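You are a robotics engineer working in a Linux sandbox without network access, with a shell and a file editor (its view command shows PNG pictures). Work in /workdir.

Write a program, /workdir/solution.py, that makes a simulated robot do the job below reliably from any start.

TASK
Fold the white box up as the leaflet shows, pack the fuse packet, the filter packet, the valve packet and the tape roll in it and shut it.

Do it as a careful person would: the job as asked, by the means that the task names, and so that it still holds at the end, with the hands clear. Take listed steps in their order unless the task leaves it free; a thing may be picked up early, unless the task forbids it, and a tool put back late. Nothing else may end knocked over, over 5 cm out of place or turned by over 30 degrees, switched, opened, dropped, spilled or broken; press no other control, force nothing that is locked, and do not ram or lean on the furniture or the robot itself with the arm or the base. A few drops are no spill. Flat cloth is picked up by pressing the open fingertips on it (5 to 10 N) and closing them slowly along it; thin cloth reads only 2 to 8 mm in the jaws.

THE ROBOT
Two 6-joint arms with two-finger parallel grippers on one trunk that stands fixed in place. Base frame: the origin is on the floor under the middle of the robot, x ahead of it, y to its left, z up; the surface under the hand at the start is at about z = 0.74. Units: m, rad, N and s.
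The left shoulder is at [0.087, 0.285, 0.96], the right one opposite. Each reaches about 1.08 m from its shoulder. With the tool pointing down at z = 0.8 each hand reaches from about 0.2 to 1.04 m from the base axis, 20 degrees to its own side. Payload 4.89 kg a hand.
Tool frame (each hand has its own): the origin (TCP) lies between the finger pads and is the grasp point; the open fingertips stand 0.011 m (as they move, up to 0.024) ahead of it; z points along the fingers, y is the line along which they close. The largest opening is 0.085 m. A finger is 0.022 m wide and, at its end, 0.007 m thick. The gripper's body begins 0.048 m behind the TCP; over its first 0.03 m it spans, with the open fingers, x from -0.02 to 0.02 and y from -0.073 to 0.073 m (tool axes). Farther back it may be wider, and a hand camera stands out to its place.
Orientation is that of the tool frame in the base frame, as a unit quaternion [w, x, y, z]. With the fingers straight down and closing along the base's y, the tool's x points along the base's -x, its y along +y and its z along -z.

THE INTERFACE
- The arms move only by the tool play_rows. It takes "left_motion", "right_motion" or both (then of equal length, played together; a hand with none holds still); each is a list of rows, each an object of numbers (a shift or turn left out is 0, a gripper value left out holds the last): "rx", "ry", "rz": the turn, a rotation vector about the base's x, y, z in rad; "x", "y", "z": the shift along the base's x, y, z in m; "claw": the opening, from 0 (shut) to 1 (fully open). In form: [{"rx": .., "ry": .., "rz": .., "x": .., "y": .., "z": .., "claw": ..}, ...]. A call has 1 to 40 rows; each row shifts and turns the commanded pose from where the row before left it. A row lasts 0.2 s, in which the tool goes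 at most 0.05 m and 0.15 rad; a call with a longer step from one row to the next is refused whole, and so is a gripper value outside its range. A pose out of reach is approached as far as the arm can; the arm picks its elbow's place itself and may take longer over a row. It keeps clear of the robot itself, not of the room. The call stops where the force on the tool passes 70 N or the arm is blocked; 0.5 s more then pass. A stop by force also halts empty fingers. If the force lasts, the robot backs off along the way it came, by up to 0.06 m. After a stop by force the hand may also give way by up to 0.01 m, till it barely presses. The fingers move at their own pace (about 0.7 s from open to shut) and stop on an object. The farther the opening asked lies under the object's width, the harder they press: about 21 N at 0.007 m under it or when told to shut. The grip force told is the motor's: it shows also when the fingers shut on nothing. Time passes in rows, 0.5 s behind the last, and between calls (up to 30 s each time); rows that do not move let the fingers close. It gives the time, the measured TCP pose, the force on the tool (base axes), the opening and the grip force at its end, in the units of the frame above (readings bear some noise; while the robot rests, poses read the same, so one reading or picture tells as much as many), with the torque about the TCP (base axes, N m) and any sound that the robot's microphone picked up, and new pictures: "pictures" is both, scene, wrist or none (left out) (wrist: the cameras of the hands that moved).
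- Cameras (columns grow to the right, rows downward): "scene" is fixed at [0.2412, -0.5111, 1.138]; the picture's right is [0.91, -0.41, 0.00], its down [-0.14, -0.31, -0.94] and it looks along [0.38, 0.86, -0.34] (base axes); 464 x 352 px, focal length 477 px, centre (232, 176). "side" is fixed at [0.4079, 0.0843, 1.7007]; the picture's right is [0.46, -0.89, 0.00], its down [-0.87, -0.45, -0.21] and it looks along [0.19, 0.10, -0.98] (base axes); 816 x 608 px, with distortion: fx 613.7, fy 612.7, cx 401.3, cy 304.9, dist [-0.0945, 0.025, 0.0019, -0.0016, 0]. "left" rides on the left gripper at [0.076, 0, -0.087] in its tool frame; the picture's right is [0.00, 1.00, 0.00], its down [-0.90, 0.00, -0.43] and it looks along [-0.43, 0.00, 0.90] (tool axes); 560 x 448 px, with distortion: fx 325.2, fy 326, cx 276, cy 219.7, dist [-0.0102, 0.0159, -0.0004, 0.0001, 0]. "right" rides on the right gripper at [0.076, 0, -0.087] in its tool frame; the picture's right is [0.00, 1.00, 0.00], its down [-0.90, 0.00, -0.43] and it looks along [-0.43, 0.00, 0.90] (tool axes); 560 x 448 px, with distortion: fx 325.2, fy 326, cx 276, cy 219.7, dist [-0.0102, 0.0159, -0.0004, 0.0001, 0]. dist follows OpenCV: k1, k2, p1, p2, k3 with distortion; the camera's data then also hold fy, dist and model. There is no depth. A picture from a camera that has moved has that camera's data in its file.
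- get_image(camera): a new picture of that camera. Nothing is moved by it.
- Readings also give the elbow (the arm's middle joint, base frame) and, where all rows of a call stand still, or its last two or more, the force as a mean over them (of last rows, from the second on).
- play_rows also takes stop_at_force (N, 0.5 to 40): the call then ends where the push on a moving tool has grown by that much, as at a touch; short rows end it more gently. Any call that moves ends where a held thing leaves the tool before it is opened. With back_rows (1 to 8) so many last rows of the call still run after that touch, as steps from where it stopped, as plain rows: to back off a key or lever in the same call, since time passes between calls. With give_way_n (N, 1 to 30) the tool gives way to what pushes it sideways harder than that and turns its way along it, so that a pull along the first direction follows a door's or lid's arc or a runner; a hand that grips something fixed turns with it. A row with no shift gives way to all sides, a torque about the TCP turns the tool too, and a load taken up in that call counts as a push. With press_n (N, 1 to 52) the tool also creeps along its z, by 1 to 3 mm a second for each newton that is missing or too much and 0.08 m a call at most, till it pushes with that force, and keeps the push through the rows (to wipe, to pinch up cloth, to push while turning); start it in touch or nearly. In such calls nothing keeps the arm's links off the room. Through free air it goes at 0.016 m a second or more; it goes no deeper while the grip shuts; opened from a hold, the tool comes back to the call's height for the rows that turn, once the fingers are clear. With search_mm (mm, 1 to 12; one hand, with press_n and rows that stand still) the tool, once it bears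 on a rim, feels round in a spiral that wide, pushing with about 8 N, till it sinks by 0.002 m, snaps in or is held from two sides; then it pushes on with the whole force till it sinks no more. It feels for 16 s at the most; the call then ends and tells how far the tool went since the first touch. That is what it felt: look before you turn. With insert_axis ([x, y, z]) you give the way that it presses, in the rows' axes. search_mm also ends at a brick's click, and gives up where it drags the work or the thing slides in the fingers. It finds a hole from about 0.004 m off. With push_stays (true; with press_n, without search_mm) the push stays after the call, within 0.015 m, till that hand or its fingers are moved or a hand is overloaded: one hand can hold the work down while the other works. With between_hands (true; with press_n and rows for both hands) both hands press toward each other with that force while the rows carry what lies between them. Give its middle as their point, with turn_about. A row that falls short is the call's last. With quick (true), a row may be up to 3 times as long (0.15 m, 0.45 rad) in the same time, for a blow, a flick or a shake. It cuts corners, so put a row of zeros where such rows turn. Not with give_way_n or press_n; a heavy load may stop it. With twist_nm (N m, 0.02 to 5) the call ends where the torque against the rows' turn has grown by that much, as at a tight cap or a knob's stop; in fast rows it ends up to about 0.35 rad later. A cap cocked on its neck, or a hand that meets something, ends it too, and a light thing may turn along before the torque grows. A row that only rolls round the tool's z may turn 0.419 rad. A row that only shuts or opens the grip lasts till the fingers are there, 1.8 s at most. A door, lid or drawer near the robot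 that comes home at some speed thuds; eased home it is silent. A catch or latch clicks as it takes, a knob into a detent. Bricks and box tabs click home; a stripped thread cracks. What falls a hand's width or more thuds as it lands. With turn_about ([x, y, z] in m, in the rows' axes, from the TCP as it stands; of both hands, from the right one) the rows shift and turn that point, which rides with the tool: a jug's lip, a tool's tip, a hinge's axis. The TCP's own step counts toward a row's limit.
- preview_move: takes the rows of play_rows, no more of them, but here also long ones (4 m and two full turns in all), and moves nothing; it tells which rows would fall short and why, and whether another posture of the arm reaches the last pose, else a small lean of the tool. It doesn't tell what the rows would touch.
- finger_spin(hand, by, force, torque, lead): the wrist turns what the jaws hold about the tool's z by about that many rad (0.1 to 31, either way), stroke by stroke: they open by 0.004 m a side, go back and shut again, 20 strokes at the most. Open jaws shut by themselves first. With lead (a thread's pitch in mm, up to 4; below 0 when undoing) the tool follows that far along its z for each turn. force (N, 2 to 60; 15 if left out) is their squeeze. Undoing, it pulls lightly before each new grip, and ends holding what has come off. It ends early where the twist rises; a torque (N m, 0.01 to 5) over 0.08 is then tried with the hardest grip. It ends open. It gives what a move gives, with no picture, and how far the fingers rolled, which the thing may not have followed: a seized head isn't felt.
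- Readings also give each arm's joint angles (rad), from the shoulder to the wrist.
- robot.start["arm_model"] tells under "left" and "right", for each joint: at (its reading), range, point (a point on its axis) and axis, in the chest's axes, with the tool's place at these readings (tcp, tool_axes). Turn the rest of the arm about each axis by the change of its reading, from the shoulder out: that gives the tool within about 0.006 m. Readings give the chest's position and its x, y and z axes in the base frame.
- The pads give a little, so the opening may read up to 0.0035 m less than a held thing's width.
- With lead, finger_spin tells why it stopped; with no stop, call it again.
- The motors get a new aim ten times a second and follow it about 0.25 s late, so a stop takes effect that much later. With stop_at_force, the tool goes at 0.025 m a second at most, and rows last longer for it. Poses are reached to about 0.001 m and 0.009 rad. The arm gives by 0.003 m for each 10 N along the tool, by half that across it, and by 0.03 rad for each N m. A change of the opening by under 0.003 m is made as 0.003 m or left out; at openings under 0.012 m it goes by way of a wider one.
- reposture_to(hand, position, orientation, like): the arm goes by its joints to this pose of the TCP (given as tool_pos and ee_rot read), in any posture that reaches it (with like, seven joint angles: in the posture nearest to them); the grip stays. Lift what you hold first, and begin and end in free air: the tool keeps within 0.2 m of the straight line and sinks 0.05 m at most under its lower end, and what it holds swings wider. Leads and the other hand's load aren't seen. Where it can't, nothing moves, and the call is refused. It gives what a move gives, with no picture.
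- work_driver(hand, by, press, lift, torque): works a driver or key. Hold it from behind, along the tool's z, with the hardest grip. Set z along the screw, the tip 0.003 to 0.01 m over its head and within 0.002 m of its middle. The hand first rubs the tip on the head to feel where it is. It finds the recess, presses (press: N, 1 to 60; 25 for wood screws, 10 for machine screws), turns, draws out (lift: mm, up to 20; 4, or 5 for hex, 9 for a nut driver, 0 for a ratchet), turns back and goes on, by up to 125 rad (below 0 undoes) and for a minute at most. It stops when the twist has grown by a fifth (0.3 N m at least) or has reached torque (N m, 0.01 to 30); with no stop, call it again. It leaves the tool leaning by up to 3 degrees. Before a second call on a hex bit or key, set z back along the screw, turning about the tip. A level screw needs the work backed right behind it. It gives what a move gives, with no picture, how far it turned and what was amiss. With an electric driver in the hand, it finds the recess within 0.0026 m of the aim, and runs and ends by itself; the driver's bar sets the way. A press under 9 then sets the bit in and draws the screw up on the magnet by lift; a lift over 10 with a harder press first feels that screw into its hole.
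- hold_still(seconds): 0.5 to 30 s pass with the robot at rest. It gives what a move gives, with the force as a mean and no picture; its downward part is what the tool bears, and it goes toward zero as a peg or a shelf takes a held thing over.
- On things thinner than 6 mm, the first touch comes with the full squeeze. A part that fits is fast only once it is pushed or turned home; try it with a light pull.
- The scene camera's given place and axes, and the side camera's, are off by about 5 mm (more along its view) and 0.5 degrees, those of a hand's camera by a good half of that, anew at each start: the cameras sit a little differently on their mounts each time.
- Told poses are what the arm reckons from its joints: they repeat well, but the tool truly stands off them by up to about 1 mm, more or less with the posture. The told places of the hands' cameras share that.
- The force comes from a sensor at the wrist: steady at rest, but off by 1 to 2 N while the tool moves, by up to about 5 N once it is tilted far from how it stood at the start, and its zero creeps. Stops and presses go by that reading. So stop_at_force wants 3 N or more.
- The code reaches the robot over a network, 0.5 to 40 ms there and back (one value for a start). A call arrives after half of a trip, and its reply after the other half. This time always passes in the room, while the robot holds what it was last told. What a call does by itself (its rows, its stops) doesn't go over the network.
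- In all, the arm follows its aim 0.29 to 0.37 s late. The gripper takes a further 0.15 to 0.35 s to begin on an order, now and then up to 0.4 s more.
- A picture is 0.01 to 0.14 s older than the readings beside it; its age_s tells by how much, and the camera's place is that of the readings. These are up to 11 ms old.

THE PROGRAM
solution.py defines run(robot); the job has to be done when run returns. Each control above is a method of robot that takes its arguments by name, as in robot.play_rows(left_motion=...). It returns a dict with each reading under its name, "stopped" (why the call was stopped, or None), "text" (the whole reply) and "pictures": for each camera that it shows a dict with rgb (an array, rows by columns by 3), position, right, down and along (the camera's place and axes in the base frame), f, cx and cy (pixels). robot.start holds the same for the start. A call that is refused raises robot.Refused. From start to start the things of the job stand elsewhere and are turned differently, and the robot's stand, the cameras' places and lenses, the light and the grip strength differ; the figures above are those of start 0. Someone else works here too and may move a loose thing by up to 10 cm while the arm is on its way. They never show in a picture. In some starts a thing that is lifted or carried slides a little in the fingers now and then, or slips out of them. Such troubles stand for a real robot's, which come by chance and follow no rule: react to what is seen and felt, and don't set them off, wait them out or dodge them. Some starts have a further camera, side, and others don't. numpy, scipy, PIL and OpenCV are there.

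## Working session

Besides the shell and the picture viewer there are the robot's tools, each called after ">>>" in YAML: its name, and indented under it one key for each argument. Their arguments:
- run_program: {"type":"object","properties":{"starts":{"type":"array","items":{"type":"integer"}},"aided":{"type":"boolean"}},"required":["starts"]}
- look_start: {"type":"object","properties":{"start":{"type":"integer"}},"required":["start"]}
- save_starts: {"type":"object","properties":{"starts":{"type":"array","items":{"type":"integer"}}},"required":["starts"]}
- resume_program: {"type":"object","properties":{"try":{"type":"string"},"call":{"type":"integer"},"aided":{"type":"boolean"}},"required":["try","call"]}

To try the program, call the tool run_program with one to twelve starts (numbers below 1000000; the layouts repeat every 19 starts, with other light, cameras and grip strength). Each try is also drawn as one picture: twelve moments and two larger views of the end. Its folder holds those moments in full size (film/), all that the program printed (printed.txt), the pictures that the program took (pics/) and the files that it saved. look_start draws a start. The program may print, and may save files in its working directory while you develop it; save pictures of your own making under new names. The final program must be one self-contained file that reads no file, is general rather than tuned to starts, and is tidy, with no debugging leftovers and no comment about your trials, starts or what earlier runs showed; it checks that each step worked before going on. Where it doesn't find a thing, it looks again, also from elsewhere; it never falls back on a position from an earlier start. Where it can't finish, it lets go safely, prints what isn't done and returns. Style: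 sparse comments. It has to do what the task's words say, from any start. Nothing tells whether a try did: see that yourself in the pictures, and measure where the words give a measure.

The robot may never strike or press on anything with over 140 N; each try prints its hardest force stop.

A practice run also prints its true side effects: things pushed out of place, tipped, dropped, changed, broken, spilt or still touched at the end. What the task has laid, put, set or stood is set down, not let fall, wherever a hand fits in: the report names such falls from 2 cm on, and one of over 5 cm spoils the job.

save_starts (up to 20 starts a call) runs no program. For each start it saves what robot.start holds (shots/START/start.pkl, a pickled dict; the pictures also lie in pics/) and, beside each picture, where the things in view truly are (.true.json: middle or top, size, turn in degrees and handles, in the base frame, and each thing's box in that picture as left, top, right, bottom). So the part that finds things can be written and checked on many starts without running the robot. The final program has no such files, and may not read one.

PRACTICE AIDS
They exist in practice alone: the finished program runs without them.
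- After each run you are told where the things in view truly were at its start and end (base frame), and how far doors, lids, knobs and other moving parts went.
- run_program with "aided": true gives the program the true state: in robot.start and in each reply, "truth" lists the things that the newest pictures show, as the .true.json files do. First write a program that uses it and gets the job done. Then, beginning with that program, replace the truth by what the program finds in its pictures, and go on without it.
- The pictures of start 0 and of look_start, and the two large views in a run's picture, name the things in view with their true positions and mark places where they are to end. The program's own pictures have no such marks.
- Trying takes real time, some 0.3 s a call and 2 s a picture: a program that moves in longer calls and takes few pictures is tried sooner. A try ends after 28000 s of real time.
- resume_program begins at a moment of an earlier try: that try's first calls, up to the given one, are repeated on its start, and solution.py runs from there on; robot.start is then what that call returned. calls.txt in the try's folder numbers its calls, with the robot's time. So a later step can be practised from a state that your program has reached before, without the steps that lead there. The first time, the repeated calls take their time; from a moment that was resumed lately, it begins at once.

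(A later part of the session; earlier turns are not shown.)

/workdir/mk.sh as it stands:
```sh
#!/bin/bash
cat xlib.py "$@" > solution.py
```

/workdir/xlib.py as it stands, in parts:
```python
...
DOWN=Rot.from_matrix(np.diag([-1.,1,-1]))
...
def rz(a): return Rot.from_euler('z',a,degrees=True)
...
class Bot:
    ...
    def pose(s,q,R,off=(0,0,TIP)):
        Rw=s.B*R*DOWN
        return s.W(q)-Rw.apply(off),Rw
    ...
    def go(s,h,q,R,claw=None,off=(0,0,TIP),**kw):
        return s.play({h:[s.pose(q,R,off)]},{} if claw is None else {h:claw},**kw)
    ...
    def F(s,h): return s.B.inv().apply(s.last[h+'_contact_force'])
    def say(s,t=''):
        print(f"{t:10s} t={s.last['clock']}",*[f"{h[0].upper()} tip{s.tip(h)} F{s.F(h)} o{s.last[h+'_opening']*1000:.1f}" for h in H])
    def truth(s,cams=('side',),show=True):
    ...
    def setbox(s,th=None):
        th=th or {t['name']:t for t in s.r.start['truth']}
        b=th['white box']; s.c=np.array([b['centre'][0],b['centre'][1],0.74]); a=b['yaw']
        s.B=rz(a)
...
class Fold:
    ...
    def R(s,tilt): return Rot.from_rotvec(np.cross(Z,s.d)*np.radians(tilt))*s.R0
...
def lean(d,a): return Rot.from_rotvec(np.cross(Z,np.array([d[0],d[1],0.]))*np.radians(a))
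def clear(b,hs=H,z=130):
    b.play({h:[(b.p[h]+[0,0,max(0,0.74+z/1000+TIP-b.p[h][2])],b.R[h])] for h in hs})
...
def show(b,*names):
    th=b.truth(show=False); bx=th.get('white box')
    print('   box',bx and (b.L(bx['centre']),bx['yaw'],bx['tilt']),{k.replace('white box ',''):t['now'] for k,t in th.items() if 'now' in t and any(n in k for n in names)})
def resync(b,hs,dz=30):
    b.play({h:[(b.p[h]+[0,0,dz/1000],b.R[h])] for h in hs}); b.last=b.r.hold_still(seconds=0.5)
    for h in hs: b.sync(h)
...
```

>>> resume_program:
  try: "020_start0"
  call: 90
  aided: true

```text
start 0: the program ran to its end; ended at 282 s after 74 calls; force stops 0; side effects: spares box is still touched; spares box front is still touched; spares box inner is still touched; picture: runs/021_start0/film.png
truly, at the start (base frame, m): white box middle [0.522, 0.152, 0.741], turned 6.0 degrees; fuse packet middle [0.692, 0.445, 0.748], turned 167.0 degrees; white box inside top [0.522, 0.154, 0.743], turned 6.0 degrees; filter packet middle [0.735, 0.221, 0.749], turned -12.0 degrees; valve packet middle [0.734, 0.082, 0.749], turned -7.0 degrees; tape roll middle [0.668, -0.051, 0.748], turned -104.0 degrees; white box inner wall middle [0.538, -0.007, 0.741], turned to 0.0 degrees (shut 90.0, open 0.0); white box wall top middle [0.535, 0.02, 0.741], turned to -0.0 degrees (shut 90.0, open 0.0); white box lid middle [0.502, 0.357, 0.741], turned to 0.0 degrees (shut 90.0, open 0.0); white box front wall middle [0.532, 0.047, 0.741], turned to -0.0 degrees (shut 90.0, open 0.0); white box lid flap middle [0.493, 0.453, 0.741], turned to 0.0 degrees (shut 90.0, open 0.0); white box right lid wing middle [0.607, 0.371, 0.741], turned to 0.0 degrees (shut 90.0, open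 0.0); white box back wall middle [0.512, 0.257, 0.741], turned to -0.0 degrees (shut 90.0, open 0.0); white box left lid wing middle [0.397, 0.35, 0.741], turned to 0.0 degrees (shut 90.0, open 0.0); white box right front ear middle [0.647, 0.056, 0.741], turned to -0.0 degrees (shut 90.0, open 0.0); white box left front ear middle [0.417, 0.034, 0.741], turned to -0.0 degrees (shut 90.0, open 0.0)
truly, at the end (base frame, m): white box middle [0.52, 0.153, 0.741], turned 5.0 degrees; fuse packet middle [0.692, 0.445, 0.748], turned 167.0 degrees; white box inside top [0.519, 0.154, 0.743], turned 5.0 degrees; filter packet middle [0.735, 0.221, 0.749], turned -12.0 degrees; valve packet middle [0.734, 0.082, 0.749], turned -7.0 degrees; tape roll middle [0.668, -0.051, 0.748], turned -104.0 degrees; white box wall top middle [0.527, 0.074, 0.792], turned to 34.4 degrees (shut 90.0, open 0.0); white box inner wall middle [0.526, 0.081, 0.772], turned to 131.6 degrees (shut 90.0, open 0.0); white box front wall middle [0.527, 0.072, 0.766], turned to 90.7 degrees (shut 90.0, open 0.0); white box right front ear middle [0.588, 0.08, 0.765], turned to 90.1 degrees (shut 90.0, open 0.0); white box back wall middle [0.51, 0.258, 0.742], turned to 0.2 degrees (shut 90.0, open 0.0); white box right back ear middle [0.577, 0.243, 0.765], turned to 76.5 degrees (shut 90.0, open 0.0); white box left back ear middle [0.447, 0.231, 0.765], turned to 77.0 degrees (shut 90.0, open 0.0); white box right side middle [0.611, 0.161, 0.766], turned to 90.3 degrees (shut 90.0, open 0.0); white box left side middle [0.428, 0.145, 0.766], turned to 90.3 degrees (shut 90.0, open 0.0); white box lid middle [0.501, 0.358, 0.742], turned to -0.2 degrees (shut 90.0, open 0.0)
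truly, parts that move: white box inner wall turns from 90 (shut) to 0 (open) degrees: 0 at the start, 0 to 146.8 on the way, 131.6 at the end; white box wall top turns from 90 (shut) to 0 (open) degrees: -0 at the start, -0 to 34.4 on the way, 34.4 at the end; white box lid turns from 90 (shut) to 0 (open) degrees: 0 at the start, -0.2 to 0 on the way, -0.2 at the end; white box front wall turns from 90 (shut) to 0 (open) degrees: -0 at the start, -0.1 to 90.7 on the way, 90.7 at the end; white box lid flap turns from 90 (shut) to 0 (open) degrees: 0 at the start, 0 to 0 on the way, 0 at the end; white box right lid wing turns from 90 (shut) to 0 (open) degrees: 0 at the start, 0 to 0 on the way, -0 at the end; white box back wall turns from 90 (shut) to 0 (open) degrees: -0 at the start, -0 to 0.2 on the way, 0.2 at the end; white box left lid wing turns from 90 (shut) to 0 (open) degrees: 0 at the start, 0 to 0 on the way, 0 at the end
'right side': 80.0, 'left side': 80.2}
[-88.   36.9  55.   48.    8. ]
           t=268.7 L tip[ 1.1 24.3  3.8] F[-2.   1.2 27.8] o0.0 R tip[  0.9 -72.3  55.1] F[ 0.  -1.7  4. ] o48.8
   box (array([-1.9,  1.2,  1. ]), 5.0, 0) {'wall top': 1.0, 'inner wall': 75.6, 'front wall': 76.9, 'back wall': 0.2, 'right front ear': 86.6, 'left front ear': 86.6, 'right side': 80.0, 'left side': 80.2}
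[-87.9  36.   44.9  40.3   5. ]
           t=270.4 L tip[ 1.1 24.3  3.8] F[-2.1  0.9 27.8] o0.0 R tip[  0.9 -73.   48.8] F[ 0.7 -0.8  3.7] o39.2
   box (array([-1.9,  1.2,  1. ]), 5.0, 0) {'wall top': 1.8, 'inner wall': 85.8, 'front wall': 78.1, 'back wall': 0.2, 'right front ear': 86.8, 'left front ear': 86.9, 'right side': 80.0, 'left side': 80.2}
[-87.7  35.   32.4  34.9   6. ]
           t=272.9 L tip[ 1.1 24.3  3.8] F[-2.1  1.1 27.6] o0.0 R tip[  0.6 -72.6  43.7] F[ 0.5 -1.4  3.3] o35.3
   box (array([-1.9,  1.2,  1. ]), 5.0, 0) {'wall top': 3.0, 'inner wall': 102.2, 'front wall': 77.6, 'right front ear': 87.1, 'back wall': 0.2, 'left front ear': 87.1, 'right side': 81.6, 'left side': 81.6}
[-87.4  33.   17.2  26.5   6. ]
           t=275.3 L tip[ 1.1 24.3  3.8] F[-1.6  0.7 27.4] o0.0 R tip[  0.6 -72.5  39.5] F[-0.1  3.9  9. ] o28.4
   box (array([-1.9,  1.2,  1. ]), 5.0, 0) {'wall top': 4.3, 'inner wall': 116.4, 'front wall': 81.9, 'right front ear': 88.7, 'back wall': 0.2, 'left front ear': 88.7, 'right side': 86.9, 'left side': 86.9}
[-85.4  29.3   7.8  18.3   6. ]
           t=277.8 L tip[ 1.1 24.4  3.7] F[-1.7  0.3 27.4] o0.0 R tip[  1.1 -72.5  35.9] F[-1.2  8.7 11.8] o22.3
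   box (array([-1.9,  1.2,  1. ]), 5.0, 0) {'wall top': 4.2, 'inner wall': 130.7, 'front wall': 86.4, 'right front ear': 89.4, 'back wall': 0.2, 'left front ear': 89.4, 'right side': 89.5, 'left side': 89.6}
[-84  24   0  14   5]
           t=280.1 L tip[ 1.1 24.3  3.7] F[-1.1  0.  26.8] o0.0 R tip[  1.1 -73.4  30.3] F[-2.5  7.8 14.9] o16.4
   box (array([-1.9,  1.2,  1. ]), 5.0, 0) {'wall top': 16.9, 'inner wall': 137.6, 'front wall': 90.5, 'right front ear': 90.0, 'left front ear': 90.0, 'back wall': 0.2, 'right side': 90.0, 'left side': 90.0}
[-82.5  20.    0.    0.    5. ]
           t=281.8 L tip[ 1.2 24.   3.8] F[-1.5 -1.1 27.5] o0.0 R tip[  1.2 -75.2  27.2] F[ 0.2 17.7 13. ] o13.7
   box (array([-0.9,  1.1,  1. ]), 5.0, 0) {'wall top': 33.5, 'inner wall': 131.9, 'front wall': 90.7, 'right front ear': 90.1, 'left front ear': 90.1, 'back wall': 0.2, 'right side': 90.3, 'left side': 90.3}
```

```bash
cd /workdir; cat runs/021_start0/printed.txt | cut -c1-230 | head -50; tail -3 runs/021_start0/calls.txt
```

```text
hold       t=191.6 L tip[137.3  88.4  88.8] F[-0.   0.8  0.3] o0.0 R tip[  0.8 -45.8   3.7] F[ 0.9  1.9 17.8] o0.0
ear        t=196.9 L tip[61.6 53.8 12.8] F[-0.5  1.2  0.6] o0.0 R tip[  0.8 -45.9   3.7] F[ 0.7  2.7 17.6] o0.0
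   box (array([0., 0., 1.]), 5.0, 0) {'right back ear': 149.7, 'right side': 85.7, 'left side': 84.0}
   box (array([0., 0., 1.]), 5.0, 0) {'right back ear': 76.6, 'right side': 82.7, 'left side': 84.0}
ear        t=206.7 L tip[-61.6  54.5  12.2] F[0.4 0.4 0.1] o0.0 R tip[  0.8 -46.1   3.6] F[ 1.   1.7 17.2] o0.0
   box (array([0., 0., 1.]), 5.0, 0) {'left back ear': 150.2, 'left side': 85.1, 'right side': 82.7, 'right back ear': 76.6}
   box (array([0., 0., 1.]), 5.0, 0) {'left back ear': 77.1, 'right side': 82.7, 'left side': 82.9}
hold       t=218.2 L tip[  0.7 -10.7   2.8] F[-1.7  3.1 43.7] o0.0 R tip[   0.5 -200.2   89.8] F[0.4 0.5 0.1] o0.0
in         t=222.4 L tip[ 0.9 -8.9  2.7] F[-2.8 10.4 43.2] o0.0 R tip[   0.6 -192.1    0. ] F[ -0.9 -31.7   7.4] o0.0
top        t=226.3 L tip[ 1.  -8.   2.8] F[-2.9 11.1 43.7] o0.0 R tip[   0.9 -161.1   44.2] F[ 2.7 -4.6  3.5] o0.0
   box (array([-0.8,  2.1,  1. ]), 5.0, 0) {'inner wall': 57.7, 'wall top': 13.7, 'right side': 82.7, 'left side': 82.9, 'right front ear': 76.4, 'left front ear': 76.6, 'right back ear': 76.6, 'left back ear': 77.1}
   box (array([-0.8,  2.1,  1. ]), 5.0, 0) {'inner wall': 26.6, 'wall top': 0.9, 'right side': 82.7, 'left side': 82.9, 'right front ear': 76.4, 'left front ear': 76.6, 'right back ear': 76.6, 'left back ear': 77.1}
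hold       t=234.5 L tip[ 1.  24.7  3.8] F[-2.6  2.1 27.8] o0.0 R tip[  -0.3 -199.7   19.7] F[0.2 0.5 0.3] o0.0
over       t=241.2 L tip[ 1.1 24.7  3.8] F[-2.1  2.1 27.4] o0.0 R tip[   0.5 -111.9   14.2] F[-0.6 -4.3  6.3] o0.0
   box (array([-1.8,  2.2,  1. ]), 5.0, 0) {'inner wall': 146.8, 'wall top': 8.7, 'front wall': -0.1, 'back wall': 0.1}
   box (array([-1.8,  2.2,  1. ]), 5.0, 0) {'inner wall': 75.9, 'wall top': 1.4, 'back wall': 0.1, 'front wall': 0.2}
pinch      t=250.4 L tip[ 1.1 24.6  3.8] F[-2.4  1.7 27.8] o0.0 R tip[   0.6 -136.7   15.7] F[0.6 5.7 1.4] o3.2
           t=254.6 L tip[ 1.  24.3  3.8] F[-2.7  1.3 28.1] o0.0 R tip[   0.4 -105.    60.6] F[-0.5 -1.6 -4. ] o2.9
   box (array([-1.9,  1.2,  1. ]), 5.0, 0) {'inner wall': 52.2, 'wall top': 1.0, 'front wall': 56.9, 'back wall': 0.2}
           t=259.5 L tip[ 1.1 24.3  3.8] F[-2.4  0.7 27.7] o0.0 R tip[   0.3 -127.1   38.5] F[-0.4  0.1 -0.1] o85.1
   box (array([-1.9,  1.2,  1. ]), 5.0, 0) {'inner wall': 75.6, 'wall top': 1.0, 'front wall': 24.8, 'back wall': 0.2}
           t=266.4 L tip[ 1.1 24.3  3.8] F[-2.5  0.9 27.7] o0.0 R tip[  0.9 -54.3  64.9] F[ 2.3 -3.   2.6] o85.1
   box (array([-1.9,  1.2,  1. ]), 5.0, 0) {'inner wall': 75.6, 'wall top': 1.0, 'front wall': 75.2, 'back wall': 0.2, 'right front ear': 86.2, 'left front ear': 86.2, 'right side': 80.0, 'left side': 80.2}
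[-88.   36.9  55.   48.    8. ]
           t=268.7 L tip[ 1.1 24.3  3.8] F[-2.   1.2 27.8] o0.0 R tip[  0.9 -72.3  55.1] F[ 0.  -1.7  4. ] o48.8
   box (array([-1.9,  1.2,  1. ]), 5.0, 0) {'wall top': 1.0, 'inner wall': 75.6, 'front wall': 76.9, 'back wall': 0.2, 'right front ear': 86.6, 'left front ear': 86.6, 'right side': 80.0, 'left side': 80.2}
[-87.9  36.   44.9  40.3   5. ]
           t=270.4 L tip[ 1.1 24.3  3.8] F[-2.1  0.9 27.8] o0.0 R tip[  0.9 -73.   48.8] F[ 0.7 -0.8  3.7] o39.2
   box (array([-1.9,  1.2,  1. ]), 5.0, 0) {'wall top': 1.8, 'inner wall': 85.8, 'front wall': 78.1, 'back wall': 0.2, 'right front ear': 86.8, 'left front ear': 86.9, 'right side': 80.0, 'left side': 80.2}
[-87.7  35.   32.4  34.9   6. ]
           t=272.9 L tip[ 1.1 24.3  3.8] F[-2.1  1.1 27.6] o0.0 R tip[  0.6 -72.6  43.7] F[ 0.5 -1.4  3.3] o35.3
   box (array([-1.9,  1.2,  1. ]), 5.0, 0) {'wall top': 3.0, 'inner wall': 102.2, 'front wall': 77.6, 'right front ear': 87.1, 'back wall': 0.2, 'left front ear': 87.1, 'right side': 81.6, 'left side': 81.6}
[-87.4  33.   17.2  26.5   6. ]
           t=275.3 L tip[ 1.1 24.3  3.8] F[-1.6  0.7 27.4] o0.0 R tip[  0.6 -72.5  39.5] F[-0.1  3.9  9. ] o28.4
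   box (array([-1.9,  1.2,  1. ]), 5.0, 0) {'wall top': 4.3, 'inner wall': 116.4, 'front wall': 81.9, 'right front ear': 88.7, 'back wall': 0.2, 'left front ear': 88.7, 'right side': 86.9, 'left side': 86.9}
[-85.4  29.3   7.8  18.3   6. ]
           t=277.8 L tip[ 1.1 24.4  3.7] F[-1.7  0.3 27.4] o0.0 R tip[  1.1 -72.5  35.9] F[-1.2  8.7 11.8] o22.3
   box (array([-1.9,  1.2,  1. ]), 5.0, 0) {'wall top': 4.2, 'inner wall': 130.7, 'front wall': 86.4, 'right front ear': 89.4, 'back wall': 0.2, 'left front ear': 89.4, 'right side': 89.5, 'left side': 89.6}
[-84  24   0  14   5]
           t=280.1 L tip[ 1.1 24.3  3.7] F[-1.1  0.  26.8] o0.0 R tip[  1.1 -73.4  30.3] F[-2.5  7.8 14.9] o16.4
   box (array([-1.9,  1.2,  1. ]), 5.0, 0) {'wall top': 16.9, 'inner wall': 137.6, 'front wall': 90.5, 'right front ear': 90.0, 'left front ear': 90.0, 'back wall': 0.2, 'right side': 90.0, 'left side': 90.0}
[-82.5  20.    0.    0.    5. ]
           t=281.8 L tip[ 1.2 24.   3.8] F[-1.5 -1.1 27.5] o0.0 R tip[  1.2 -75.2  27.2] F[ 0.2 17.7 13. ] o13.7
   box (array([-0.9,  1.1,  1. ]), 5.0, 0) {'wall top': 33.5, 'inner wall': 131.9, 'front wall': 90.7, 'right front ear': 90.1, 'left front ear': 90.1, 'back wall': 0.2, 'right side': 90.3, 'left side': 90.3}
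162 281.8 s play_rows
163 281.8 s get_image
164 281.8 s get_image
```

```bash
cd /workdir
cat > e4.py <<'EOF'
def run(robot):
    b=Bot(robot); b.c=np.array([0.521,0.153,0.74]); b.B=rz(5.4); h='right'
    b.p[h],b.R[h]=b.pose((0,-82.5+0,20),rz(0)); 
    b.c=np.array([0.522,0.152,0.74]); b.p[h],b.R[h]=b.pose((0,-82.5,20),rz(0))
    b.setbox(b.truth(show=False)); b.B=rz(5.4)
    for v,z in [(-78,22),(-78,16),(-78,10),(-78,6)]:
        b.go(h,(0,v,z),rz(0),step=0.002); b.say(); show(b,'wall','front ear','side')
    robot.get_image(camera='right')
EOF
./mk.sh e4.py
```

```text
(no output)
```

>>> resume_program:
  try: "021_start0"
  call: 164
  aided: true

```text
start 0: the program ran to its end; ended at 288 s after 10 calls; force stops 0; side effects: spares box is still touched; spares box front is still touched; spares box inner is still touched; picture: runs/022_start0/film.png
truly, at the start (base frame, m): white box middle [0.522, 0.152, 0.741], turned 6.0 degrees; fuse packet middle [0.692, 0.445, 0.748], turned 167.0 degrees; white box inside top [0.522, 0.154, 0.743], turned 6.0 degrees; filter packet middle [0.735, 0.221, 0.749], turned -12.0 degrees; valve packet middle [0.734, 0.082, 0.749], turned -7.0 degrees; tape roll middle [0.668, -0.051, 0.748], turned -104.0 degrees; white box inner wall middle [0.538, -0.007, 0.741], turned to 0.0 degrees (shut 90.0, open 0.0); white box wall top middle [0.535, 0.02, 0.741], turned to -0.0 degrees (shut 90.0, open 0.0); white box lid middle [0.502, 0.357, 0.741], turned to 0.0 degrees (shut 90.0, open 0.0); white box front wall middle [0.532, 0.047, 0.741], turned to -0.0 degrees (shut 90.0, open 0.0); white box lid flap middle [0.493, 0.453, 0.741], turned to 0.0 degrees (shut 90.0, open 0.0); white box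 right lid wing middle [0.607, 0.371, 0.741], turned to 0.0 degrees (shut 90.0, open 0.0); white box back wall middle [0.512, 0.257, 0.741], turned to -0.0 degrees (shut 90.0, open 0.0); white box left lid wing middle [0.397, 0.35, 0.741], turned to 0.0 degrees (shut 90.0, open 0.0); white box right front ear middle [0.647, 0.056, 0.741], turned to -0.0 degrees (shut 90.0, open 0.0); white box left front ear middle [0.417, 0.034, 0.741], turned to -0.0 degrees (shut 90.0, open 0.0)
truly, at the end (base frame, m): white box middle [0.519, 0.153, 0.741], turned 5.0 degrees; fuse packet middle [0.692, 0.445, 0.748], turned 167.0 degrees; white box inside top [0.519, 0.154, 0.743], turned 5.0 degrees; filter packet middle [0.735, 0.221, 0.749], turned -12.0 degrees; valve packet middle [0.734, 0.082, 0.749], turned -7.0 degrees; tape roll middle [0.668, -0.051, 0.748], turned -104.0 degrees; white box inner wall middle [0.526, 0.078, 0.769], turned to 119.8 degrees (shut 90.0, open 0.0); white box front wall middle [0.527, 0.072, 0.766], turned to 90.5 degrees (shut 90.0, open 0.0); white box wall top middle [0.526, 0.075, 0.791], turned to 59.6 degrees (shut 90.0, open 0.0); white box right front ear middle [0.588, 0.08, 0.765], turned to 90.0 degrees (shut 90.0, open 0.0); white box left front ear middle [0.465, 0.069, 0.765], turned to 90.0 degrees (shut 90.0, open 0.0); white box back wall middle [0.51, 0.258, 0.742], turned to 0.2 degrees (shut 90.0, open 0.0); white box right back ear middle [0.577, 0.243, 0.765], turned to 76.5 degrees (shut 90.0, open 0.0); white box left back ear middle [0.447, 0.231, 0.765], turned to 77.0 degrees (shut 90.0, open 0.0); white box right side middle [0.61, 0.161, 0.766], turned to 90.8 degrees (shut 90.0, open 0.0); white box left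 side middle [0.429, 0.145, 0.766], turned to 90.8 degrees (shut 90.0, open 0.0)
truly, parts that move: white box inner wall turns from 90 (shut) to 0 (open) degrees: 0 at the start, 0 to 146.8 on the way, 119.8 at the end; white box wall top turns from 90 (shut) to 0 (open) degrees: -0 at the start, -0 to 59.6 on the way, 59.6 at the end; white box lid turns from 90 (shut) to 0 (open) degrees: 0 at the start, -0.1 to 0 on the way, -0 at the end; white box front wall turns from 90 (shut) to 0 (open) degrees: -0 at the start, -0.1 to 90.7 on the way, 90.5 at the end; white box lid flap turns from 90 (shut) to 0 (open) degrees: 0 at the start, 0 to 0 on the way, 0 at the end; white box right lid wing turns from 90 (shut) to 0 (open) degrees: 0 at the start, 0 to 0 on the way, -0 at the end; white box back wall turns from 90 (shut) to 0 (open) degrees: -0 at the start, -0 to 0.2 on the way, 0.2 at the end; white box left lid wing turns from 90 (shut) to 0 (open) degrees: 0 at the start, 0 to 0 on the way, 0 at the end
           t=283.3 L tip[ 1.9 22.9  3.8] F[-1.8 -0.7 27.5] o0.0 R tip[  2.  -77.4  25.2] F[5.  3.2 8.7] o10.8
   box (array([-1. ,  0.1,  1. ]), 5.0, 0) {'wall top': 48.5, 'inner wall': 125.6, 'front wall': 90.6, 'right front ear': 90.1, 'left front ear': 90.1, 'back wall': 0.2, 'right side': 90.5, 'left side': 90.5}
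           t=284.8 L tip[ 1.9 22.9  3.7] F[-1.  -0.3 27. ] o0.0 R tip[  1.9 -78.2  24.2] F[ 0.  -1.8 20. ] o9.5
   box (array([-1. ,  0.1,  1. ]), 5.0, 0) {'wall top': 54.8, 'inner wall': 122.7, 'front wall': 90.6, 'right front ear': 90.0, 'left front ear': 90.0, 'back wall': 0.2, 'right side': 90.7, 'left side': 90.7}
           t=286.2 L tip[ 1.9 22.9  3.7] F[-1.2 -0.8 26.9] o0.0 R tip[  1.8 -78.4  18.3] F[ 0.7 -4.4 17.7] o9.2
   box (array([-1. ,  0.1,  1. ]), 5.0, 0) {'wall top': 59.0, 'inner wall': 120.4, 'front wall': 90.6, 'right front ear': 90.0, 'left front ear': 90.0, 'back wall': 0.2, 'right side': 90.7, 'left side': 90.7}
           t=287.5 L tip[ 1.9 22.9  3.7] F[-1.1 -0.3 27.3] o0.0 R tip[  1.7 -78.2  14. ] F[ 0.3 -3.5 18. ] o9.2
   box (array([-1. ,  0.1,  1. ]), 5.0, 0) {'inner wall': 119.8, 'front wall': 90.5, 'wall top': 59.6, 'right front ear': 90.0, 'left front ear': 90.0, 'back wall': 0.2, 'right side': 90.8, 'left side': 90.8}
```

```bash
cd /workdir; cat > e4.py <<'EOF'
def run(robot):
    b=Bot(robot); h='right'
    b.c=np.array([0.520,0.153,0.74]); b.B=rz(5.4); b.p[h],b.R[h]=b.pose((0,-78,6),rz(0))
    b.last=robot.hold_still(seconds=10); b.say(); show(b,'wall'); print(b.last['text'][-300:])
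    for k in range(2):
        b.go(h,(0,-78,14),rz(0),step=0.004)
        b.go(h,(0,-78,14),rz(0),claw=13/85); b.say('open'); show(b,'wall')
        b.go(h,(0,-78,26),rz(0),step=0.004); b.go(h,(0,-78,26),rz(0),claw=0)
        b.go(h,(0,-78,4),rz(0),step=0.002); b.say('down'); show(b,'wall')
    resync(b,['left'],40); clear(b,['left'],z=90)
    R=lean((0.5,0.866),45)*rz(-90)
    low=min((R*DOWN).apply([[x,y,0] for x in(-11,11) for y in(-7.5,7.5)])[:,2])
    print(b.r.preview_move(left_motion=[dict(x=0.0)])['text'][:100])
    b.go('left',(30,0,110),R); b.go('left',(55,-70,70),R); b.say()
EOF
./mk.sh e4.py; tail -3 runs/022_start0/calls.txt
```

```text
172 287.5 s play_rows
173 287.5 s get_image
174 287.5 s get_image
```

>>> resume_program:
  try: "022_start0"
  call: 174
  aided: true

```text
start 0: the program ran to its end; ended at 323 s after 22 calls; force stops 0; side effects: spares box front is still touched; spares box inner is still touched; picture: runs/023_start0/film.png
truly, at the start (base frame, m): white box middle [0.522, 0.152, 0.741], turned 6.0 degrees; fuse packet middle [0.692, 0.445, 0.748], turned 167.0 degrees; white box inside top [0.522, 0.154, 0.743], turned 6.0 degrees; filter packet middle [0.735, 0.221, 0.749], turned -12.0 degrees; valve packet middle [0.734, 0.082, 0.749], turned -7.0 degrees; tape roll middle [0.668, -0.051, 0.748], turned -104.0 degrees; white box inner wall middle [0.538, -0.007, 0.741], turned to 0.0 degrees (shut 90.0, open 0.0); white box wall top middle [0.535, 0.02, 0.741], turned to -0.0 degrees (shut 90.0, open 0.0); white box lid middle [0.502, 0.357, 0.741], turned to 0.0 degrees (shut 90.0, open 0.0); white box front wall middle [0.532, 0.047, 0.741], turned to -0.0 degrees (shut 90.0, open 0.0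); white box lid flap middle [0.493, 0.453, 0.741], turned to 0.0 degrees (shut 90.0, open 0.0); white box right lid wing middle [0.607, 0.371, 0.741], turned to 0.0 degrees (shut 90.0, open 0.0); white box back wall middle [0.512, 0.257, 0.741], turned to -0.0 degrees (shut 90.0, open 0.0); white box left lid wing middle [0.397, 0.35, 0.741], turned to 0.0 degrees (shut 90.0, open 0.0); white box right front ear middle [0.647, 0.056, 0.741], turned to -0.0 degrees (shut 90.0, open 0.0); white box left front ear middle [0.417, 0.034, 0.741], turned to -0.0 degrees (shut 90.0, open 0.0)
truly, at the end (base frame, m): white box middle [0.52, 0.153, 0.741], turned 5.0 degrees; fuse packet middle [0.692, 0.445, 0.748], turned 167.0 degrees; white box inside top [0.52, 0.155, 0.743], turned 5.0 degrees; filter packet middle [0.735, 0.221, 0.749], turned -12.0 degrees; valve packet middle [0.734, 0.082, 0.749], turned -7.0 degrees; tape roll middle [0.668, -0.051, 0.748], turned -104.0 degrees; white box inner wall middle [0.527, 0.078, 0.769], turned to 119.0 degrees (shut 90.0, open 0.0); white box wall top middle [0.527, 0.075, 0.791], turned to 60.5 degrees (shut 90.0, open 0.0); white box front wall middle [0.527, 0.072, 0.766], turned to 90.5 degrees (shut 90.0, open 0.0); white box left front ear middle [0.465, 0.07, 0.765], turned to 90.0 degrees (shut 90.0, open 0.0); white box right side middle [0.61, 0.161, 0.766], turned to 91.2 degrees (shut 90.0, open 0.0); white box left side middle [0.429, 0.145, 0.766], turned to 91.2 degrees (shut 90.0, open 0.0); white box right back ear middle [0.577, 0.243, 0.765], turned to 76.5 degrees (shut 90.0, open 0.0); white box left back ear middle [0.448, 0.231, 0.765], turned to 77.0 degrees (shut 90.0, open 0.0); white box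 back wall middle [0.51, 0.259, 0.742], turned to 0.2 degrees (shut 90.0, open 0.0); white box right lid wing middle [0.606, 0.371, 0.742], turned to -0.0 degrees (shut 90.0, open 0.0)
truly, parts that move: white box inner wall turns from 90 (shut) to 0 (open) degrees: 0 at the start, 0 to 131.6 on the way, 119 at the end; white box wall top turns from 90 (shut) to 0 (open) degrees: -0 at the start, -0 to 60.5 on the way, 60.5 at the end; white box lid turns from 90 (shut) to 0 (open) degrees: 0 at the start, -0.2 to 0 on the way, -0.2 at the end; white box front wall turns from 90 (shut) to 0 (open) degrees: -0 at the start, -0 to 90.7 on the way, 90.5 at the end; white box lid flap turns from 90 (shut) to 0 (open) degrees: 0 at the start, 0 to 0 on the way, 0 at the end; white box right lid wing turns from 90 (shut) to 0 (open) degrees: 0 at the start, 0 to 0 on the way, -0 at the end; white box back wall turns from 90 (shut) to 0 (open) degrees: -0 at the start, -0 to 0.2 on the way, 0.2 at the end; white box left lid wing turns from 90 (shut) to 0 (open) degrees: 0 at the start, 0 to 0 on the way, 0 at the end
           t=298.1 L tip[ 1.8 23.1  3.7] F[-1.3  0.4 27. ] o0.0 R tip[  1.8 -78.3  13.6] F[ 0.5 -3.4 17.4] o9.2
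   box (array([-1. ,  0.1,  1. ]), 5.0, 0) {'inner wall': 119.2, 'front wall': 90.5, 'wall top': 60.2, 'back wall': 0.2}
_torque: [-0.16, 0.0, -0.02]
right_opening: 0.0092
right_grasp_force: 13.8
right_joint angles: [0.62, 0.712, 0.0, 1.593, 2.313, 1.583, 0.527]
right_elbow: [0.2819, -0.2532, 1.282]
chest position: [-0.0004, -0.0003, 0.9599]
chest axes: [[1.0, 0.0, 0.0008], [0.0, 1.0, 0.0003], [-0.0008, -0.0003, 1.0]]
open       t=300.6 L tip[ 1.8 23.1  3.7] F[-2.   0.4 27.7] o0.0 R tip[ -0.1 -77.2  13.8] F[1.2 2.  1.4] o14.0
   box (array([-1. ,  0.1,  1. ]), 5.0, 0) {'inner wall': 119.6, 'front wall': 90.3, 'wall top': 54.2, 'back wall': 0.2}
down       t=306.3 L tip[ 1.8 23.1  3.7] F[-0.6  0.4 26.4] o0.0 R tip[  1.3 -78.1  16.4] F[-4.8 -5.6 26. ] o9.2
   box (array([-1. ,  0.1,  1. ]), 5.0, 0) {'wall top': 59.9, 'inner wall': 119.6, 'front wall': 90.5, 'back wall': 0.2}
open       t=309.0 L tip[ 1.9 23.2  3.7] F[-1.8  0.4 27.6] o0.0 R tip[  0.6 -77.4  13.9] F[1.2 2.1 1.3] o13.7
   box (array([0., 0., 1.]), 5.0, 0) {'inner wall': 121.7, 'front wall': 90.4, 'wall top': 52.2, 'back wall': 0.2}
down       t=314.7 L tip[ 1.9 23.2  3.7] F[-0.4  0.4 26.3] o0.0 R tip[  1.3 -78.   16.5] F[-5.2 -3.6 25.6] o9.2
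   box (array([0., 0., 1.]), 5.0, 0) {'wall top': 59.8, 'inner wall': 119.6, 'front wall': 90.5, 'back wall': 0.2}
every row is in reach
           t=322.7 L tip[ 55.8 -69.4  70. ] F[-2.4  1.9 -0.4] o0.0 R tip[  1.7 -77.9  15.5] F[-3.9 -2.  23.5] o9.2
```

```bash
cd /workdir; cat > e4.py <<'EOF'
def run(robot):
    b=Bot(robot); h='right'
    b.c=np.array([0.520,0.153,0.74]); b.B=rz(5.4); b.p[h],b.R[h]=b.pose((0,-78,4),rz(0))
    b.go(h,(0,-77.7,14),rz(0),step=0.004)
    b.go(h,(0,-77.7,14),rz(0),claw=12/85); b.say('open'); show(b,'wall')
    R=lean((1,0),40)
    b.go('left',(60,-77,75),R); b.say()
    for z in (62,58,55,52,49,46,42):
        r=b.go('left',(60,-77,z),R,step=0.002); b.say(z and str(z)); show(b,'wall')
        if b.F('left')[2]>45: break
    b.go('left',(60,-77,90),R); show(b,'wall')
    b.go(h,(0,-77.7,14),rz(0),claw=40/85); show(b,'wall'); b.go('left',(60,50,120),R)
    b.go(h,(0,-77.7,90),rz(0)); show(b,'wall','side','ear'); robot.get_image(camera='right')
EOF
./mk.sh e4.py; tail -3 runs/023_start0/calls.txt
```

```text
194 318.7 s preview_move
195 321.5 s play_rows
196 322.7 s play_rows
```

>>> resume_program:
  try: "023_start0"
  call: 196
  aided: true

```text
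start 0: the program ran to its end; ended at 345 s after 26 calls; force stops 0; side effects: spares box front is still touched; spares box inner is still touched; picture: runs/024_start0/film.png
truly, at the start (base frame, m): white box middle [0.522, 0.152, 0.741], turned 6.0 degrees; fuse packet middle [0.692, 0.445, 0.748], turned 167.0 degrees; white box inside top [0.522, 0.154, 0.743], turned 6.0 degrees; filter packet middle [0.735, 0.221, 0.749], turned -12.0 degrees; valve packet middle [0.734, 0.082, 0.749], turned -7.0 degrees; tape roll middle [0.668, -0.051, 0.748], turned -104.0 degrees; white box inner wall middle [0.538, -0.007, 0.741], turned to 0.0 degrees (shut 90.0, open 0.0); white box wall top middle [0.535, 0.02, 0.741], turned to -0.0 degrees (shut 90.0, open 0.0); white box lid middle [0.502, 0.357, 0.741], turned to 0.0 degrees (shut 90.0, open 0.0); white box front wall middle [0.532, 0.047, 0.741], turned to -0.0 degrees (shut 90.0, open 0.0); white box lid flap middle [0.493, 0.453, 0.741], turned to 0.0 degrees (shut 90.0, open 0.0); white box right lid wing middle [0.607, 0.371, 0.741], turned to 0.0 degrees (shut 90.0, open 0.0); white box back wall middle [0.512, 0.257, 0.741], turned to -0.0 degrees (shut 90.0, open 0.0); white box left lid wing middle [0.397, 0.35, 0.741], turned to 0.0 degrees (shut 90.0, open 0.0); white box right front ear middle [0.647, 0.056, 0.741], turned to -0.0 degrees (shut 90.0, open 0.0); white box left front ear middle [0.417, 0.034, 0.741], turned to -0.0 degrees (shut 90.0, open 0.0)
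truly, at the end (base frame, m): white box middle [0.521, 0.135, 0.803], turned 5.0 degrees; fuse packet middle [0.692, 0.445, 0.748], turned 167.0 degrees; white box inside top [0.521, 0.137, 0.804], turned 5.0 degrees; filter packet middle [0.735, 0.221, 0.749], turned -12.0 degrees; valve packet middle [0.734, 0.082, 0.749], turned -7.0 degrees; tape roll middle [0.668, -0.051, 0.748], turned -104.0 degrees; white box inner wall middle [0.526, 0.078, 0.855], turned to 90.0 degrees (shut 90.0, open 0.0); white box wall top middle [0.528, 0.058, 0.868], turned to 40.2 degrees (shut 90.0, open 0.0); white box front wall middle [0.528, 0.056, 0.842], turned to 80.5 degrees (shut 90.0, open 0.0); white box right front ear middle [0.589, 0.068, 0.84], turned to 89.2 degrees (shut 90.0, open 0.0); white box left front ear middle [0.466, 0.057, 0.84], turned to 89.2 degrees (shut 90.0, open 0.0); white box right back ear middle [0.578, 0.228, 0.811], turned to 76.3 degrees (shut 90.0, open 0.0); white box right side middle [0.612, 0.148, 0.827], turned to 91.1 degrees (shut 90.0, open 0.0); white box left side middle [0.43, 0.132, 0.827], turned to 91.1 degrees (shut 90.0, open 0.0); white box back wall middle [0.512, 0.239, 0.784], turned to -0.8 degrees (shut 90.0, open 0.0); white box left back ear middle [0.449, 0.217, 0.811], turned to 76.8 degrees (shut 90.0, open 0.0)
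truly, parts that move: white box inner wall turns from 90 (shut) to 0 (open) degrees: 0 at the start, 0 to 124.3 on the way, 90 at the end; white box wall top turns from 90 (shut) to 0 (open) degrees: -0 at the start, -0 to 70 on the way, 40.2 at the end; white box lid turns from 90 (shut) to 0 (open) degrees: 0 at the start, -0.1 to 0.1 on the way, 0 at the end; white box front wall turns from 90 (shut) to 0 (open) degrees: -0 at the start, -0 to 90.6 on the way, 80.5 at the end; white box lid flap turns from 90 (shut) to 0 (open) degrees: 0 at the start, 0 to 0 on the way, 0 at the end; white box right lid wing turns from 90 (shut) to 0 (open) degrees: 0 at the start, 0 to 0 on the way, 0 at the end; white box back wall turns from 90 (shut) to 0 (open) degrees: -0 at the start, -1 to 0.2 on the way, -0.8 at the end; white box left lid wing turns from 90 (shut) to 0 (open) degrees: 0 at the start, 0 to 0 on the way, 0 at the end
.4] o11.5
   box (array([-1.1, -0.9,  2. ]), 5.0, 0) {'inner wall': 121.3, 'front wall': 90.5, 'wall top': 54.2, 'back wall': 0.0}
           t=328.9 L tip[ 59.8 -76.7  74. ] F[0.2 1.1 1.4] o0.0 R tip[ -0.1 -77.8  13.7] F[ 0.4 -0.2  0. ] o11.5
62         t=330.9 L tip[ 60.1 -77.   61. ] F[-0.4  1.2  2.3] o0.0 R tip[  0.  -77.8  13.7] F[ 0.7 -0.5 -0.1] o11.5
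   box (array([-1.1, -0.9,  1. ]), 5.0, 0) {'inner wall': 121.7, 'front wall': 90.5, 'wall top': 53.7, 'back wall': -0.0}
58         t=332.2 L tip[ 60.2 -77.2  60.5] F[-2.2  1.9 12. ] o0.0 R tip[  0.2 -77.9  13.6] F[ 1.7 -0.9  0.3] o11.5
   box (array([-1.1, -0.9,  2. ]), 5.0, 0) {'inner wall': 121.5, 'front wall': 90.5, 'wall top': 54.0, 'back wall': -0.0}
55         t=333.2 L tip[ 60.3 -76.9  60.2] F[-3.2  2.8 19.8] o0.0 R tip[  0.2 -78.1  13.6] F[ 2.1 -1.5  0.1] o11.2
   box (array([-1.1, -0.9,  2. ]), 5.0, 0) {'inner wall': 115.9, 'front wall': 90.2, 'wall top': 60.6, 'back wall': -0.2}
   >> stopped in row 2 (right hand): the held thing left the tool; the commanded pose is now the measured one
52         t=334.9 L tip[ 60.4 -76.5  60.2] F[-0.6  1.2  4.8] o0.0 R tip[  0.1 -77.8  13.8] F[ 1.2 -1.3  0.8] o11.5
   box (array([-1. ,  0.1,  2. ]), 5.0, 0) {'inner wall': 111.8, 'front wall': 89.9, 'wall top': 64.8, 'back wall': -0.1}
49         t=336.7 L tip[ 60.4 -77.   59.2] F[-4.5  4.9 32.4] o0.0 R tip[  0.  -78.2  13.7] F[ 2.1 -2.4 -1.2] o11.2
   box (array([0., 0., 2.]), 5.0, 1) {'inner wall': 107.8, 'front wall': 89.8, 'wall top': 69.8, 'back wall': -1.0}
46         t=337.8 L tip[ 60.4 -77.2  59.1] F[-5.3  5.1 41. ] o0.0 R tip[ -0.1 -78.2  13.8] F[ 2.5 -2.6 -1.2] o11.2
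   box (array([0., 0., 2.]), 5.0, 1) {'inner wall': 107.7, 'wall top': 69.9, 'front wall': 89.8, 'back wall': -1.0}
42         t=339.1 L tip[ 60.5 -77.2  58.9] F[-5.   4.6 50.8] o0.0 R tip[ -0.3 -78.2  13.9] F[ 2.6 -2.7 -1.1] o11.2
   box (array([0., 0., 2.]), 5.0, 1) {'inner wall': 107.5, 'wall top': 70.0, 'front wall': 89.7, 'back wall': -0.8}
   box (array([0., 0., 2.]), 5.0, 0) {'inner wall': 113.3, 'wall top': 63.5, 'front wall': 90.0, 'back wall': -0.1}
   box (array([-0.4, -4. ,  2. ]), 5.0, 0) {'inner wall': 101.0, 'front wall': 86.9, 'wall top': 49.3, 'back wall': -0.0}
   box (array([ -0.7, -18. ,  63. ]), 5.0, 10) {'inner wall': 90.0, 'wall top': 40.2, 'front wall': 80.5, 'right front ear': 89.2, 'left front ear': 89.2, 'right back ear': 76.3, 'right side': 91.1, 'left side': 91.1, 'back wall': -0.8, 'left back ear': 76.8}
```

```bash
cd /workdir; cat runs/024_start0/printed.txt | cut -c1-230 | head -50; tail -3 runs/024_start0/calls.txt
```

```text
open       t=325.4 L tip[ 56.3 -69.1  69.4] F[-2.1  2.  -0.5] o0.0 R tip[  0.2 -78.3  14.2] F[ 0.4 -0.2  0.4] o11.5
   box (array([-1.1, -0.9,  2. ]), 5.0, 0) {'inner wall': 121.3, 'front wall': 90.5, 'wall top': 54.2, 'back wall': 0.0}
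           t=328.9 L tip[ 59.8 -76.7  74. ] F[0.2 1.1 1.4] o0.0 R tip[ -0.1 -77.8  13.7] F[ 0.4 -0.2  0. ] o11.5
62         t=330.9 L tip[ 60.1 -77.   61. ] F[-0.4  1.2  2.3] o0.0 R tip[  0.  -77.8  13.7] F[ 0.7 -0.5 -0.1] o11.5
   box (array([-1.1, -0.9,  1. ]), 5.0, 0) {'inner wall': 121.7, 'front wall': 90.5, 'wall top': 53.7, 'back wall': -0.0}
58         t=332.2 L tip[ 60.2 -77.2  60.5] F[-2.2  1.9 12. ] o0.0 R tip[  0.2 -77.9  13.6] F[ 1.7 -0.9  0.3] o11.5
   box (array([-1.1, -0.9,  2. ]), 5.0, 0) {'inner wall': 121.5, 'front wall': 90.5, 'wall top': 54.0, 'back wall': -0.0}
55         t=333.2 L tip[ 60.3 -76.9  60.2] F[-3.2  2.8 19.8] o0.0 R tip[  0.2 -78.1  13.6] F[ 2.1 -1.5  0.1] o11.2
   box (array([-1.1, -0.9,  2. ]), 5.0, 0) {'inner wall': 115.9, 'front wall': 90.2, 'wall top': 60.6, 'back wall': -0.2}
   >> stopped in row 2 (right hand): the held thing left the tool; the commanded pose is now the measured one
52         t=334.9 L tip[ 60.4 -76.5  60.2] F[-0.6  1.2  4.8] o0.0 R tip[  0.1 -77.8  13.8] F[ 1.2 -1.3  0.8] o11.5
   box (array([-1. ,  0.1,  2. ]), 5.0, 0) {'inner wall': 111.8, 'front wall': 89.9, 'wall top': 64.8, 'back wall': -0.1}
49         t=336.7 L tip[ 60.4 -77.   59.2] F[-4.5  4.9 32.4] o0.0 R tip[  0.  -78.2  13.7] F[ 2.1 -2.4 -1.2] o11.2
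   box (array([0., 0., 2.]), 5.0, 1) {'inner wall': 107.8, 'front wall': 89.8, 'wall top': 69.8, 'back wall': -1.0}
46         t=337.8 L tip[ 60.4 -77.2  59.1] F[-5.3  5.1 41. ] o0.0 R tip[ -0.1 -78.2  13.8] F[ 2.5 -2.6 -1.2] o11.2
   box (array([0., 0., 2.]), 5.0, 1) {'inner wall': 107.7, 'wall top': 69.9, 'front wall': 89.8, 'back wall': -1.0}
42         t=339.1 L tip[ 60.5 -77.2  58.9] F[-5.   4.6 50.8] o0.0 R tip[ -0.3 -78.2  13.9] F[ 2.6 -2.7 -1.1] o11.2
   box (array([0., 0., 2.]), 5.0, 1) {'inner wall': 107.5, 'wall top': 70.0, 'front wall': 89.7, 'back wall': -0.8}
   box (array([0., 0., 2.]), 5.0, 0) {'inner wall': 113.3, 'wall top': 63.5, 'front wall': 90.0, 'back wall': -0.1}
   box (array([-0.4, -4. ,  2. ]), 5.0, 0) {'inner wall': 101.0, 'front wall': 86.9, 'wall top': 49.3, 'back wall': -0.0}
   box (array([ -0.7, -18. ,  63. ]), 5.0, 10) {'inner wall': 90.0, 'wall top': 40.2, 'front wall': 80.5, 'right front ear': 89.2, 'left front ear': 89.2, 'right back ear': 76.3, 'right side': 91.1, 'left side': 91.1, 'back wall':
220 345.0 s play_rows
221 345.0 s get_image
222 345.0 s get_image
```

```bash
cd /workdir; cat > e4.py <<'EOF'
def run(robot):
    b=Bot(robot); h='right'
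    b.c=np.array([0.520,0.153,0.74]); b.B=rz(5.4); b.p[h],b.R[h]=b.pose((0,-78,4),rz(0))
    b.go(h,(0,-78,12),rz(0),step=0.004)
    R=lean((1,0),40)
    b.go('left',(60,-77,75),R); b.say()
    for z in (58,55,52,49,46,42):
        r=b.go('left',(60,-77,z),R,step=0.002); b.say(z and str(z)); show(b,'wall')
        if b.F('left')[2]>45: break
    b.go('left',(60,-77,90),R); show(b,'wall')
    b.go(h,(0,-77.7,14),rz(0),claw=40/85); show(b,'wall'); b.go('left',(60,50,120),R)
    robot.get_image(camera='right')
EOF
./mk.sh e4.py
```

```text
(no output)
```

>>> resume_program:
  try: "023_start0"
  call: 196
  aided: true

```text
start 0: the program ran to its end; ended at 340 s after 20 calls; force stops 0; side effects: none; picture: runs/025_start0/film.png
truly, at the start (base frame, m): white box middle [0.522, 0.152, 0.741], turned 6.0 degrees; fuse packet middle [0.692, 0.445, 0.748], turned 167.0 degrees; white box inside top [0.522, 0.154, 0.743], turned 6.0 degrees; filter packet middle [0.735, 0.221, 0.749], turned -12.0 degrees; valve packet middle [0.734, 0.082, 0.749], turned -7.0 degrees; tape roll middle [0.668, -0.051, 0.748], turned -104.0 degrees; white box inner wall middle [0.538, -0.007, 0.741], turned to 0.0 degrees (shut 90.0, open 0.0); white box wall top middle [0.535, 0.02, 0.741], turned to -0.0 degrees (shut 90.0, open 0.0); white box lid middle [0.502, 0.357, 0.741], turned to 0.0 degrees (shut 90.0, open 0.0); white box front wall middle [0.532, 0.047, 0.741], turned to -0.0 degrees (shut 90.0, open 0.0); white box lid flap middle [0.493, 0.453, 0.741], turned to 0.0 degrees (shut 90.0, open 0.0); white box right lid wing middle [0.607, 0.371, 0.741], turned to 0.0 degrees (shut 90.0, open 0.0); white box back wall middle [0.512, 0.257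, 0.741], turned to -0.0 degrees (shut 90.0, open 0.0); white box left lid wing middle [0.397, 0.35, 0.741], turned to 0.0 degrees (shut 90.0, open 0.0); white box right front ear middle [0.647, 0.056, 0.741], turned to -0.0 degrees (shut 90.0, open 0.0); white box left front ear middle [0.417, 0.034, 0.741], turned to -0.0 degrees (shut 90.0, open 0.0)
truly, at the end (base frame, m): white box middle [0.519, 0.153, 0.741], turned 5.0 degrees; white box inside top [0.519, 0.155, 0.743], turned 5.0 degrees; filter packet middle [0.735, 0.221, 0.749], turned -12.0 degrees; valve packet middle [0.734, 0.082, 0.749], turned -7.0 degrees; tape roll middle [0.668, -0.051, 0.748], turned -104.0 degrees; white box inner wall middle [0.526, 0.079, 0.767], turned to 100.8 degrees (shut 90.0, open 0.0); white box wall top middle [0.526, 0.075, 0.79], turned to 78.1 degrees (shut 90.0, open 0.0); white box front wall middle [0.526, 0.072, 0.766], turned to 89.5 degrees (shut 90.0, open 0.0); white box right front ear middle [0.587, 0.08, 0.765], turned to 89.6 degrees (shut 90.0, open 0.0); white box left front ear middle [0.464, 0.069, 0.765], turned to 89.6 degrees (shut 90.0, open 0.0); white box right back ear middle [0.576, 0.243, 0.765], turned to 76.5 degrees (shut 90.0, open 0.0); white box right side middle [0.609, 0.161, 0.766], turned to 91.2 degrees (shut 90.0, open 0.0); white box left side middle [0.428, 0.145, 0.766], turned to 91.2 degrees (shut 90.0, open 0.0); white box back wall middle [0.509, 0.258, 0.741], turned to 0.0 degrees (shut 90.0, open 0.0); white box left back ear middle [0.447, 0.231, 0.765], turned to 77.0 degrees (shut 90.0, open 0.0); white box right lid wing middle [0.605, 0.371, 0.742], turned to 0.0 degrees (shut 90.0, open 0.0)
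truly, parts that move: white box inner wall turns from 90 (shut) to 0 (open) degrees: 0 at the start, 0 to 119.2 on the way, 100.8 at the end; white box wall top turns from 90 (shut) to 0 (open) degrees: -0 at the start, -0 to 79.8 on the way, 78.1 at the end; white box lid turns from 90 (shut) to 0 (open) degrees: 0 at the start, 0 to 0 on the way, -0 at the end; white box front wall turns from 90 (shut) to 0 (open) degrees: -0 at the start, -0 to 90.5 on the way, 89.5 at the end; white box lid flap turns from 90 (shut) to 0 (open) degrees: 0 at the start, 0 to 0 on the way, 0 at the end; white box right lid wing turns from 90 (shut) to 0 (open) degrees: 0 at the start, 0 to 0 on the way, 0 at the end; white box back wall turns from 90 (shut) to 0 (open) degrees: -0 at the start, -0.9 to 0.2 on the way, 0 at the end; white box left lid wing turns from 90 (shut) to 0 (open) degrees: 0 at the start, 0 to 0 on the way, 0 at the end
           t=327.4 L tip[ 59.3 -76.6  73.9] F[-0.1  1.5  0.9] o0.0 R tip[  0.9 -78.5  15.4] F[ 0.5 -0.9  5. ] o9.2
58         t=329.8 L tip[ 59.5 -76.7  60.6] F[-1.1  1.7 11. ] o0.0 R tip[  0.9 -78.5  15.4] F[ 1.2 -1.   4.1] o9.2
   box (array([0., 0., 1.]), 5.0, 0) {'inner wall': 119.2, 'wall top': 60.3, 'front wall': 90.5, 'back wall': -0.0}
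55         t=330.9 L tip[ 59.6 -76.8  60.4] F[-2.7  2.3 17.6] o0.0 R tip[  0.9 -78.5  15.4] F[ 1.7 -1.   3.7] o9.2
   box (array([0., 0., 2.]), 5.0, 0) {'inner wall': 119.1, 'wall top': 60.4, 'front wall': 90.5, 'back wall': -0.1}
52         t=331.9 L tip[ 59.6 -76.9  60.3] F[-4.1  2.9 26. ] o0.0 R tip[  0.9 -78.5  15.3] F[ 1.7 -1.8  3.5] o9.2
   box (array([0., 0., 2.]), 5.0, 0) {'inner wall': 118.7, 'wall top': 60.8, 'front wall': 90.5, 'back wall': -0.2}
49         t=333.0 L tip[ 59.8 -76.9  60.2] F[-6.5  1.6 34.5] o0.0 R tip[  1.1 -78.5  15.3] F[ 2.9 -1.2  3.5] o9.2
   box (array([0., 0., 2.]), 5.0, 0) {'inner wall': 118.2, 'wall top': 61.3, 'front wall': 90.5, 'back wall': -0.3}
46         t=334.1 L tip[ 59.6 -77.   59.5] F[-6.7  3.8 42. ] o0.0 R tip[  1.1 -78.6  15.1] F[ 2.5 -2.   3.7] o9.2
   box (array([0., 0., 2.]), 5.0, 0) {'inner wall': 116.3, 'wall top': 63.4, 'front wall': 90.4, 'back wall': -0.5}
   >> heard: click, click
42         t=335.3 L tip[ 59.9 -76.5  58. ] F[-7.6  4.9 48.5] o0.0 R tip[  1.  -78.3  13.9] F[ 3.5 -1.6  1.9] o9.5
   box (array([0., 0., 2.]), 5.0, 1) {'inner wall': 100.6, 'wall top': 79.8, 'front wall': 90.4, 'back wall': -0.9}
   box (array([-1. ,  0.1,  2. ]), 5.0, 0) {'inner wall': 100.7, 'wall top': 79.8, 'front wall': 90.0, 'back wall': 0.0}
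   box (array([-1. ,  0.1,  1. ]), 5.0, 0) {'inner wall': 100.8, 'wall top': 78.1, 'front wall': 89.5, 'back wall': 0.0}
```

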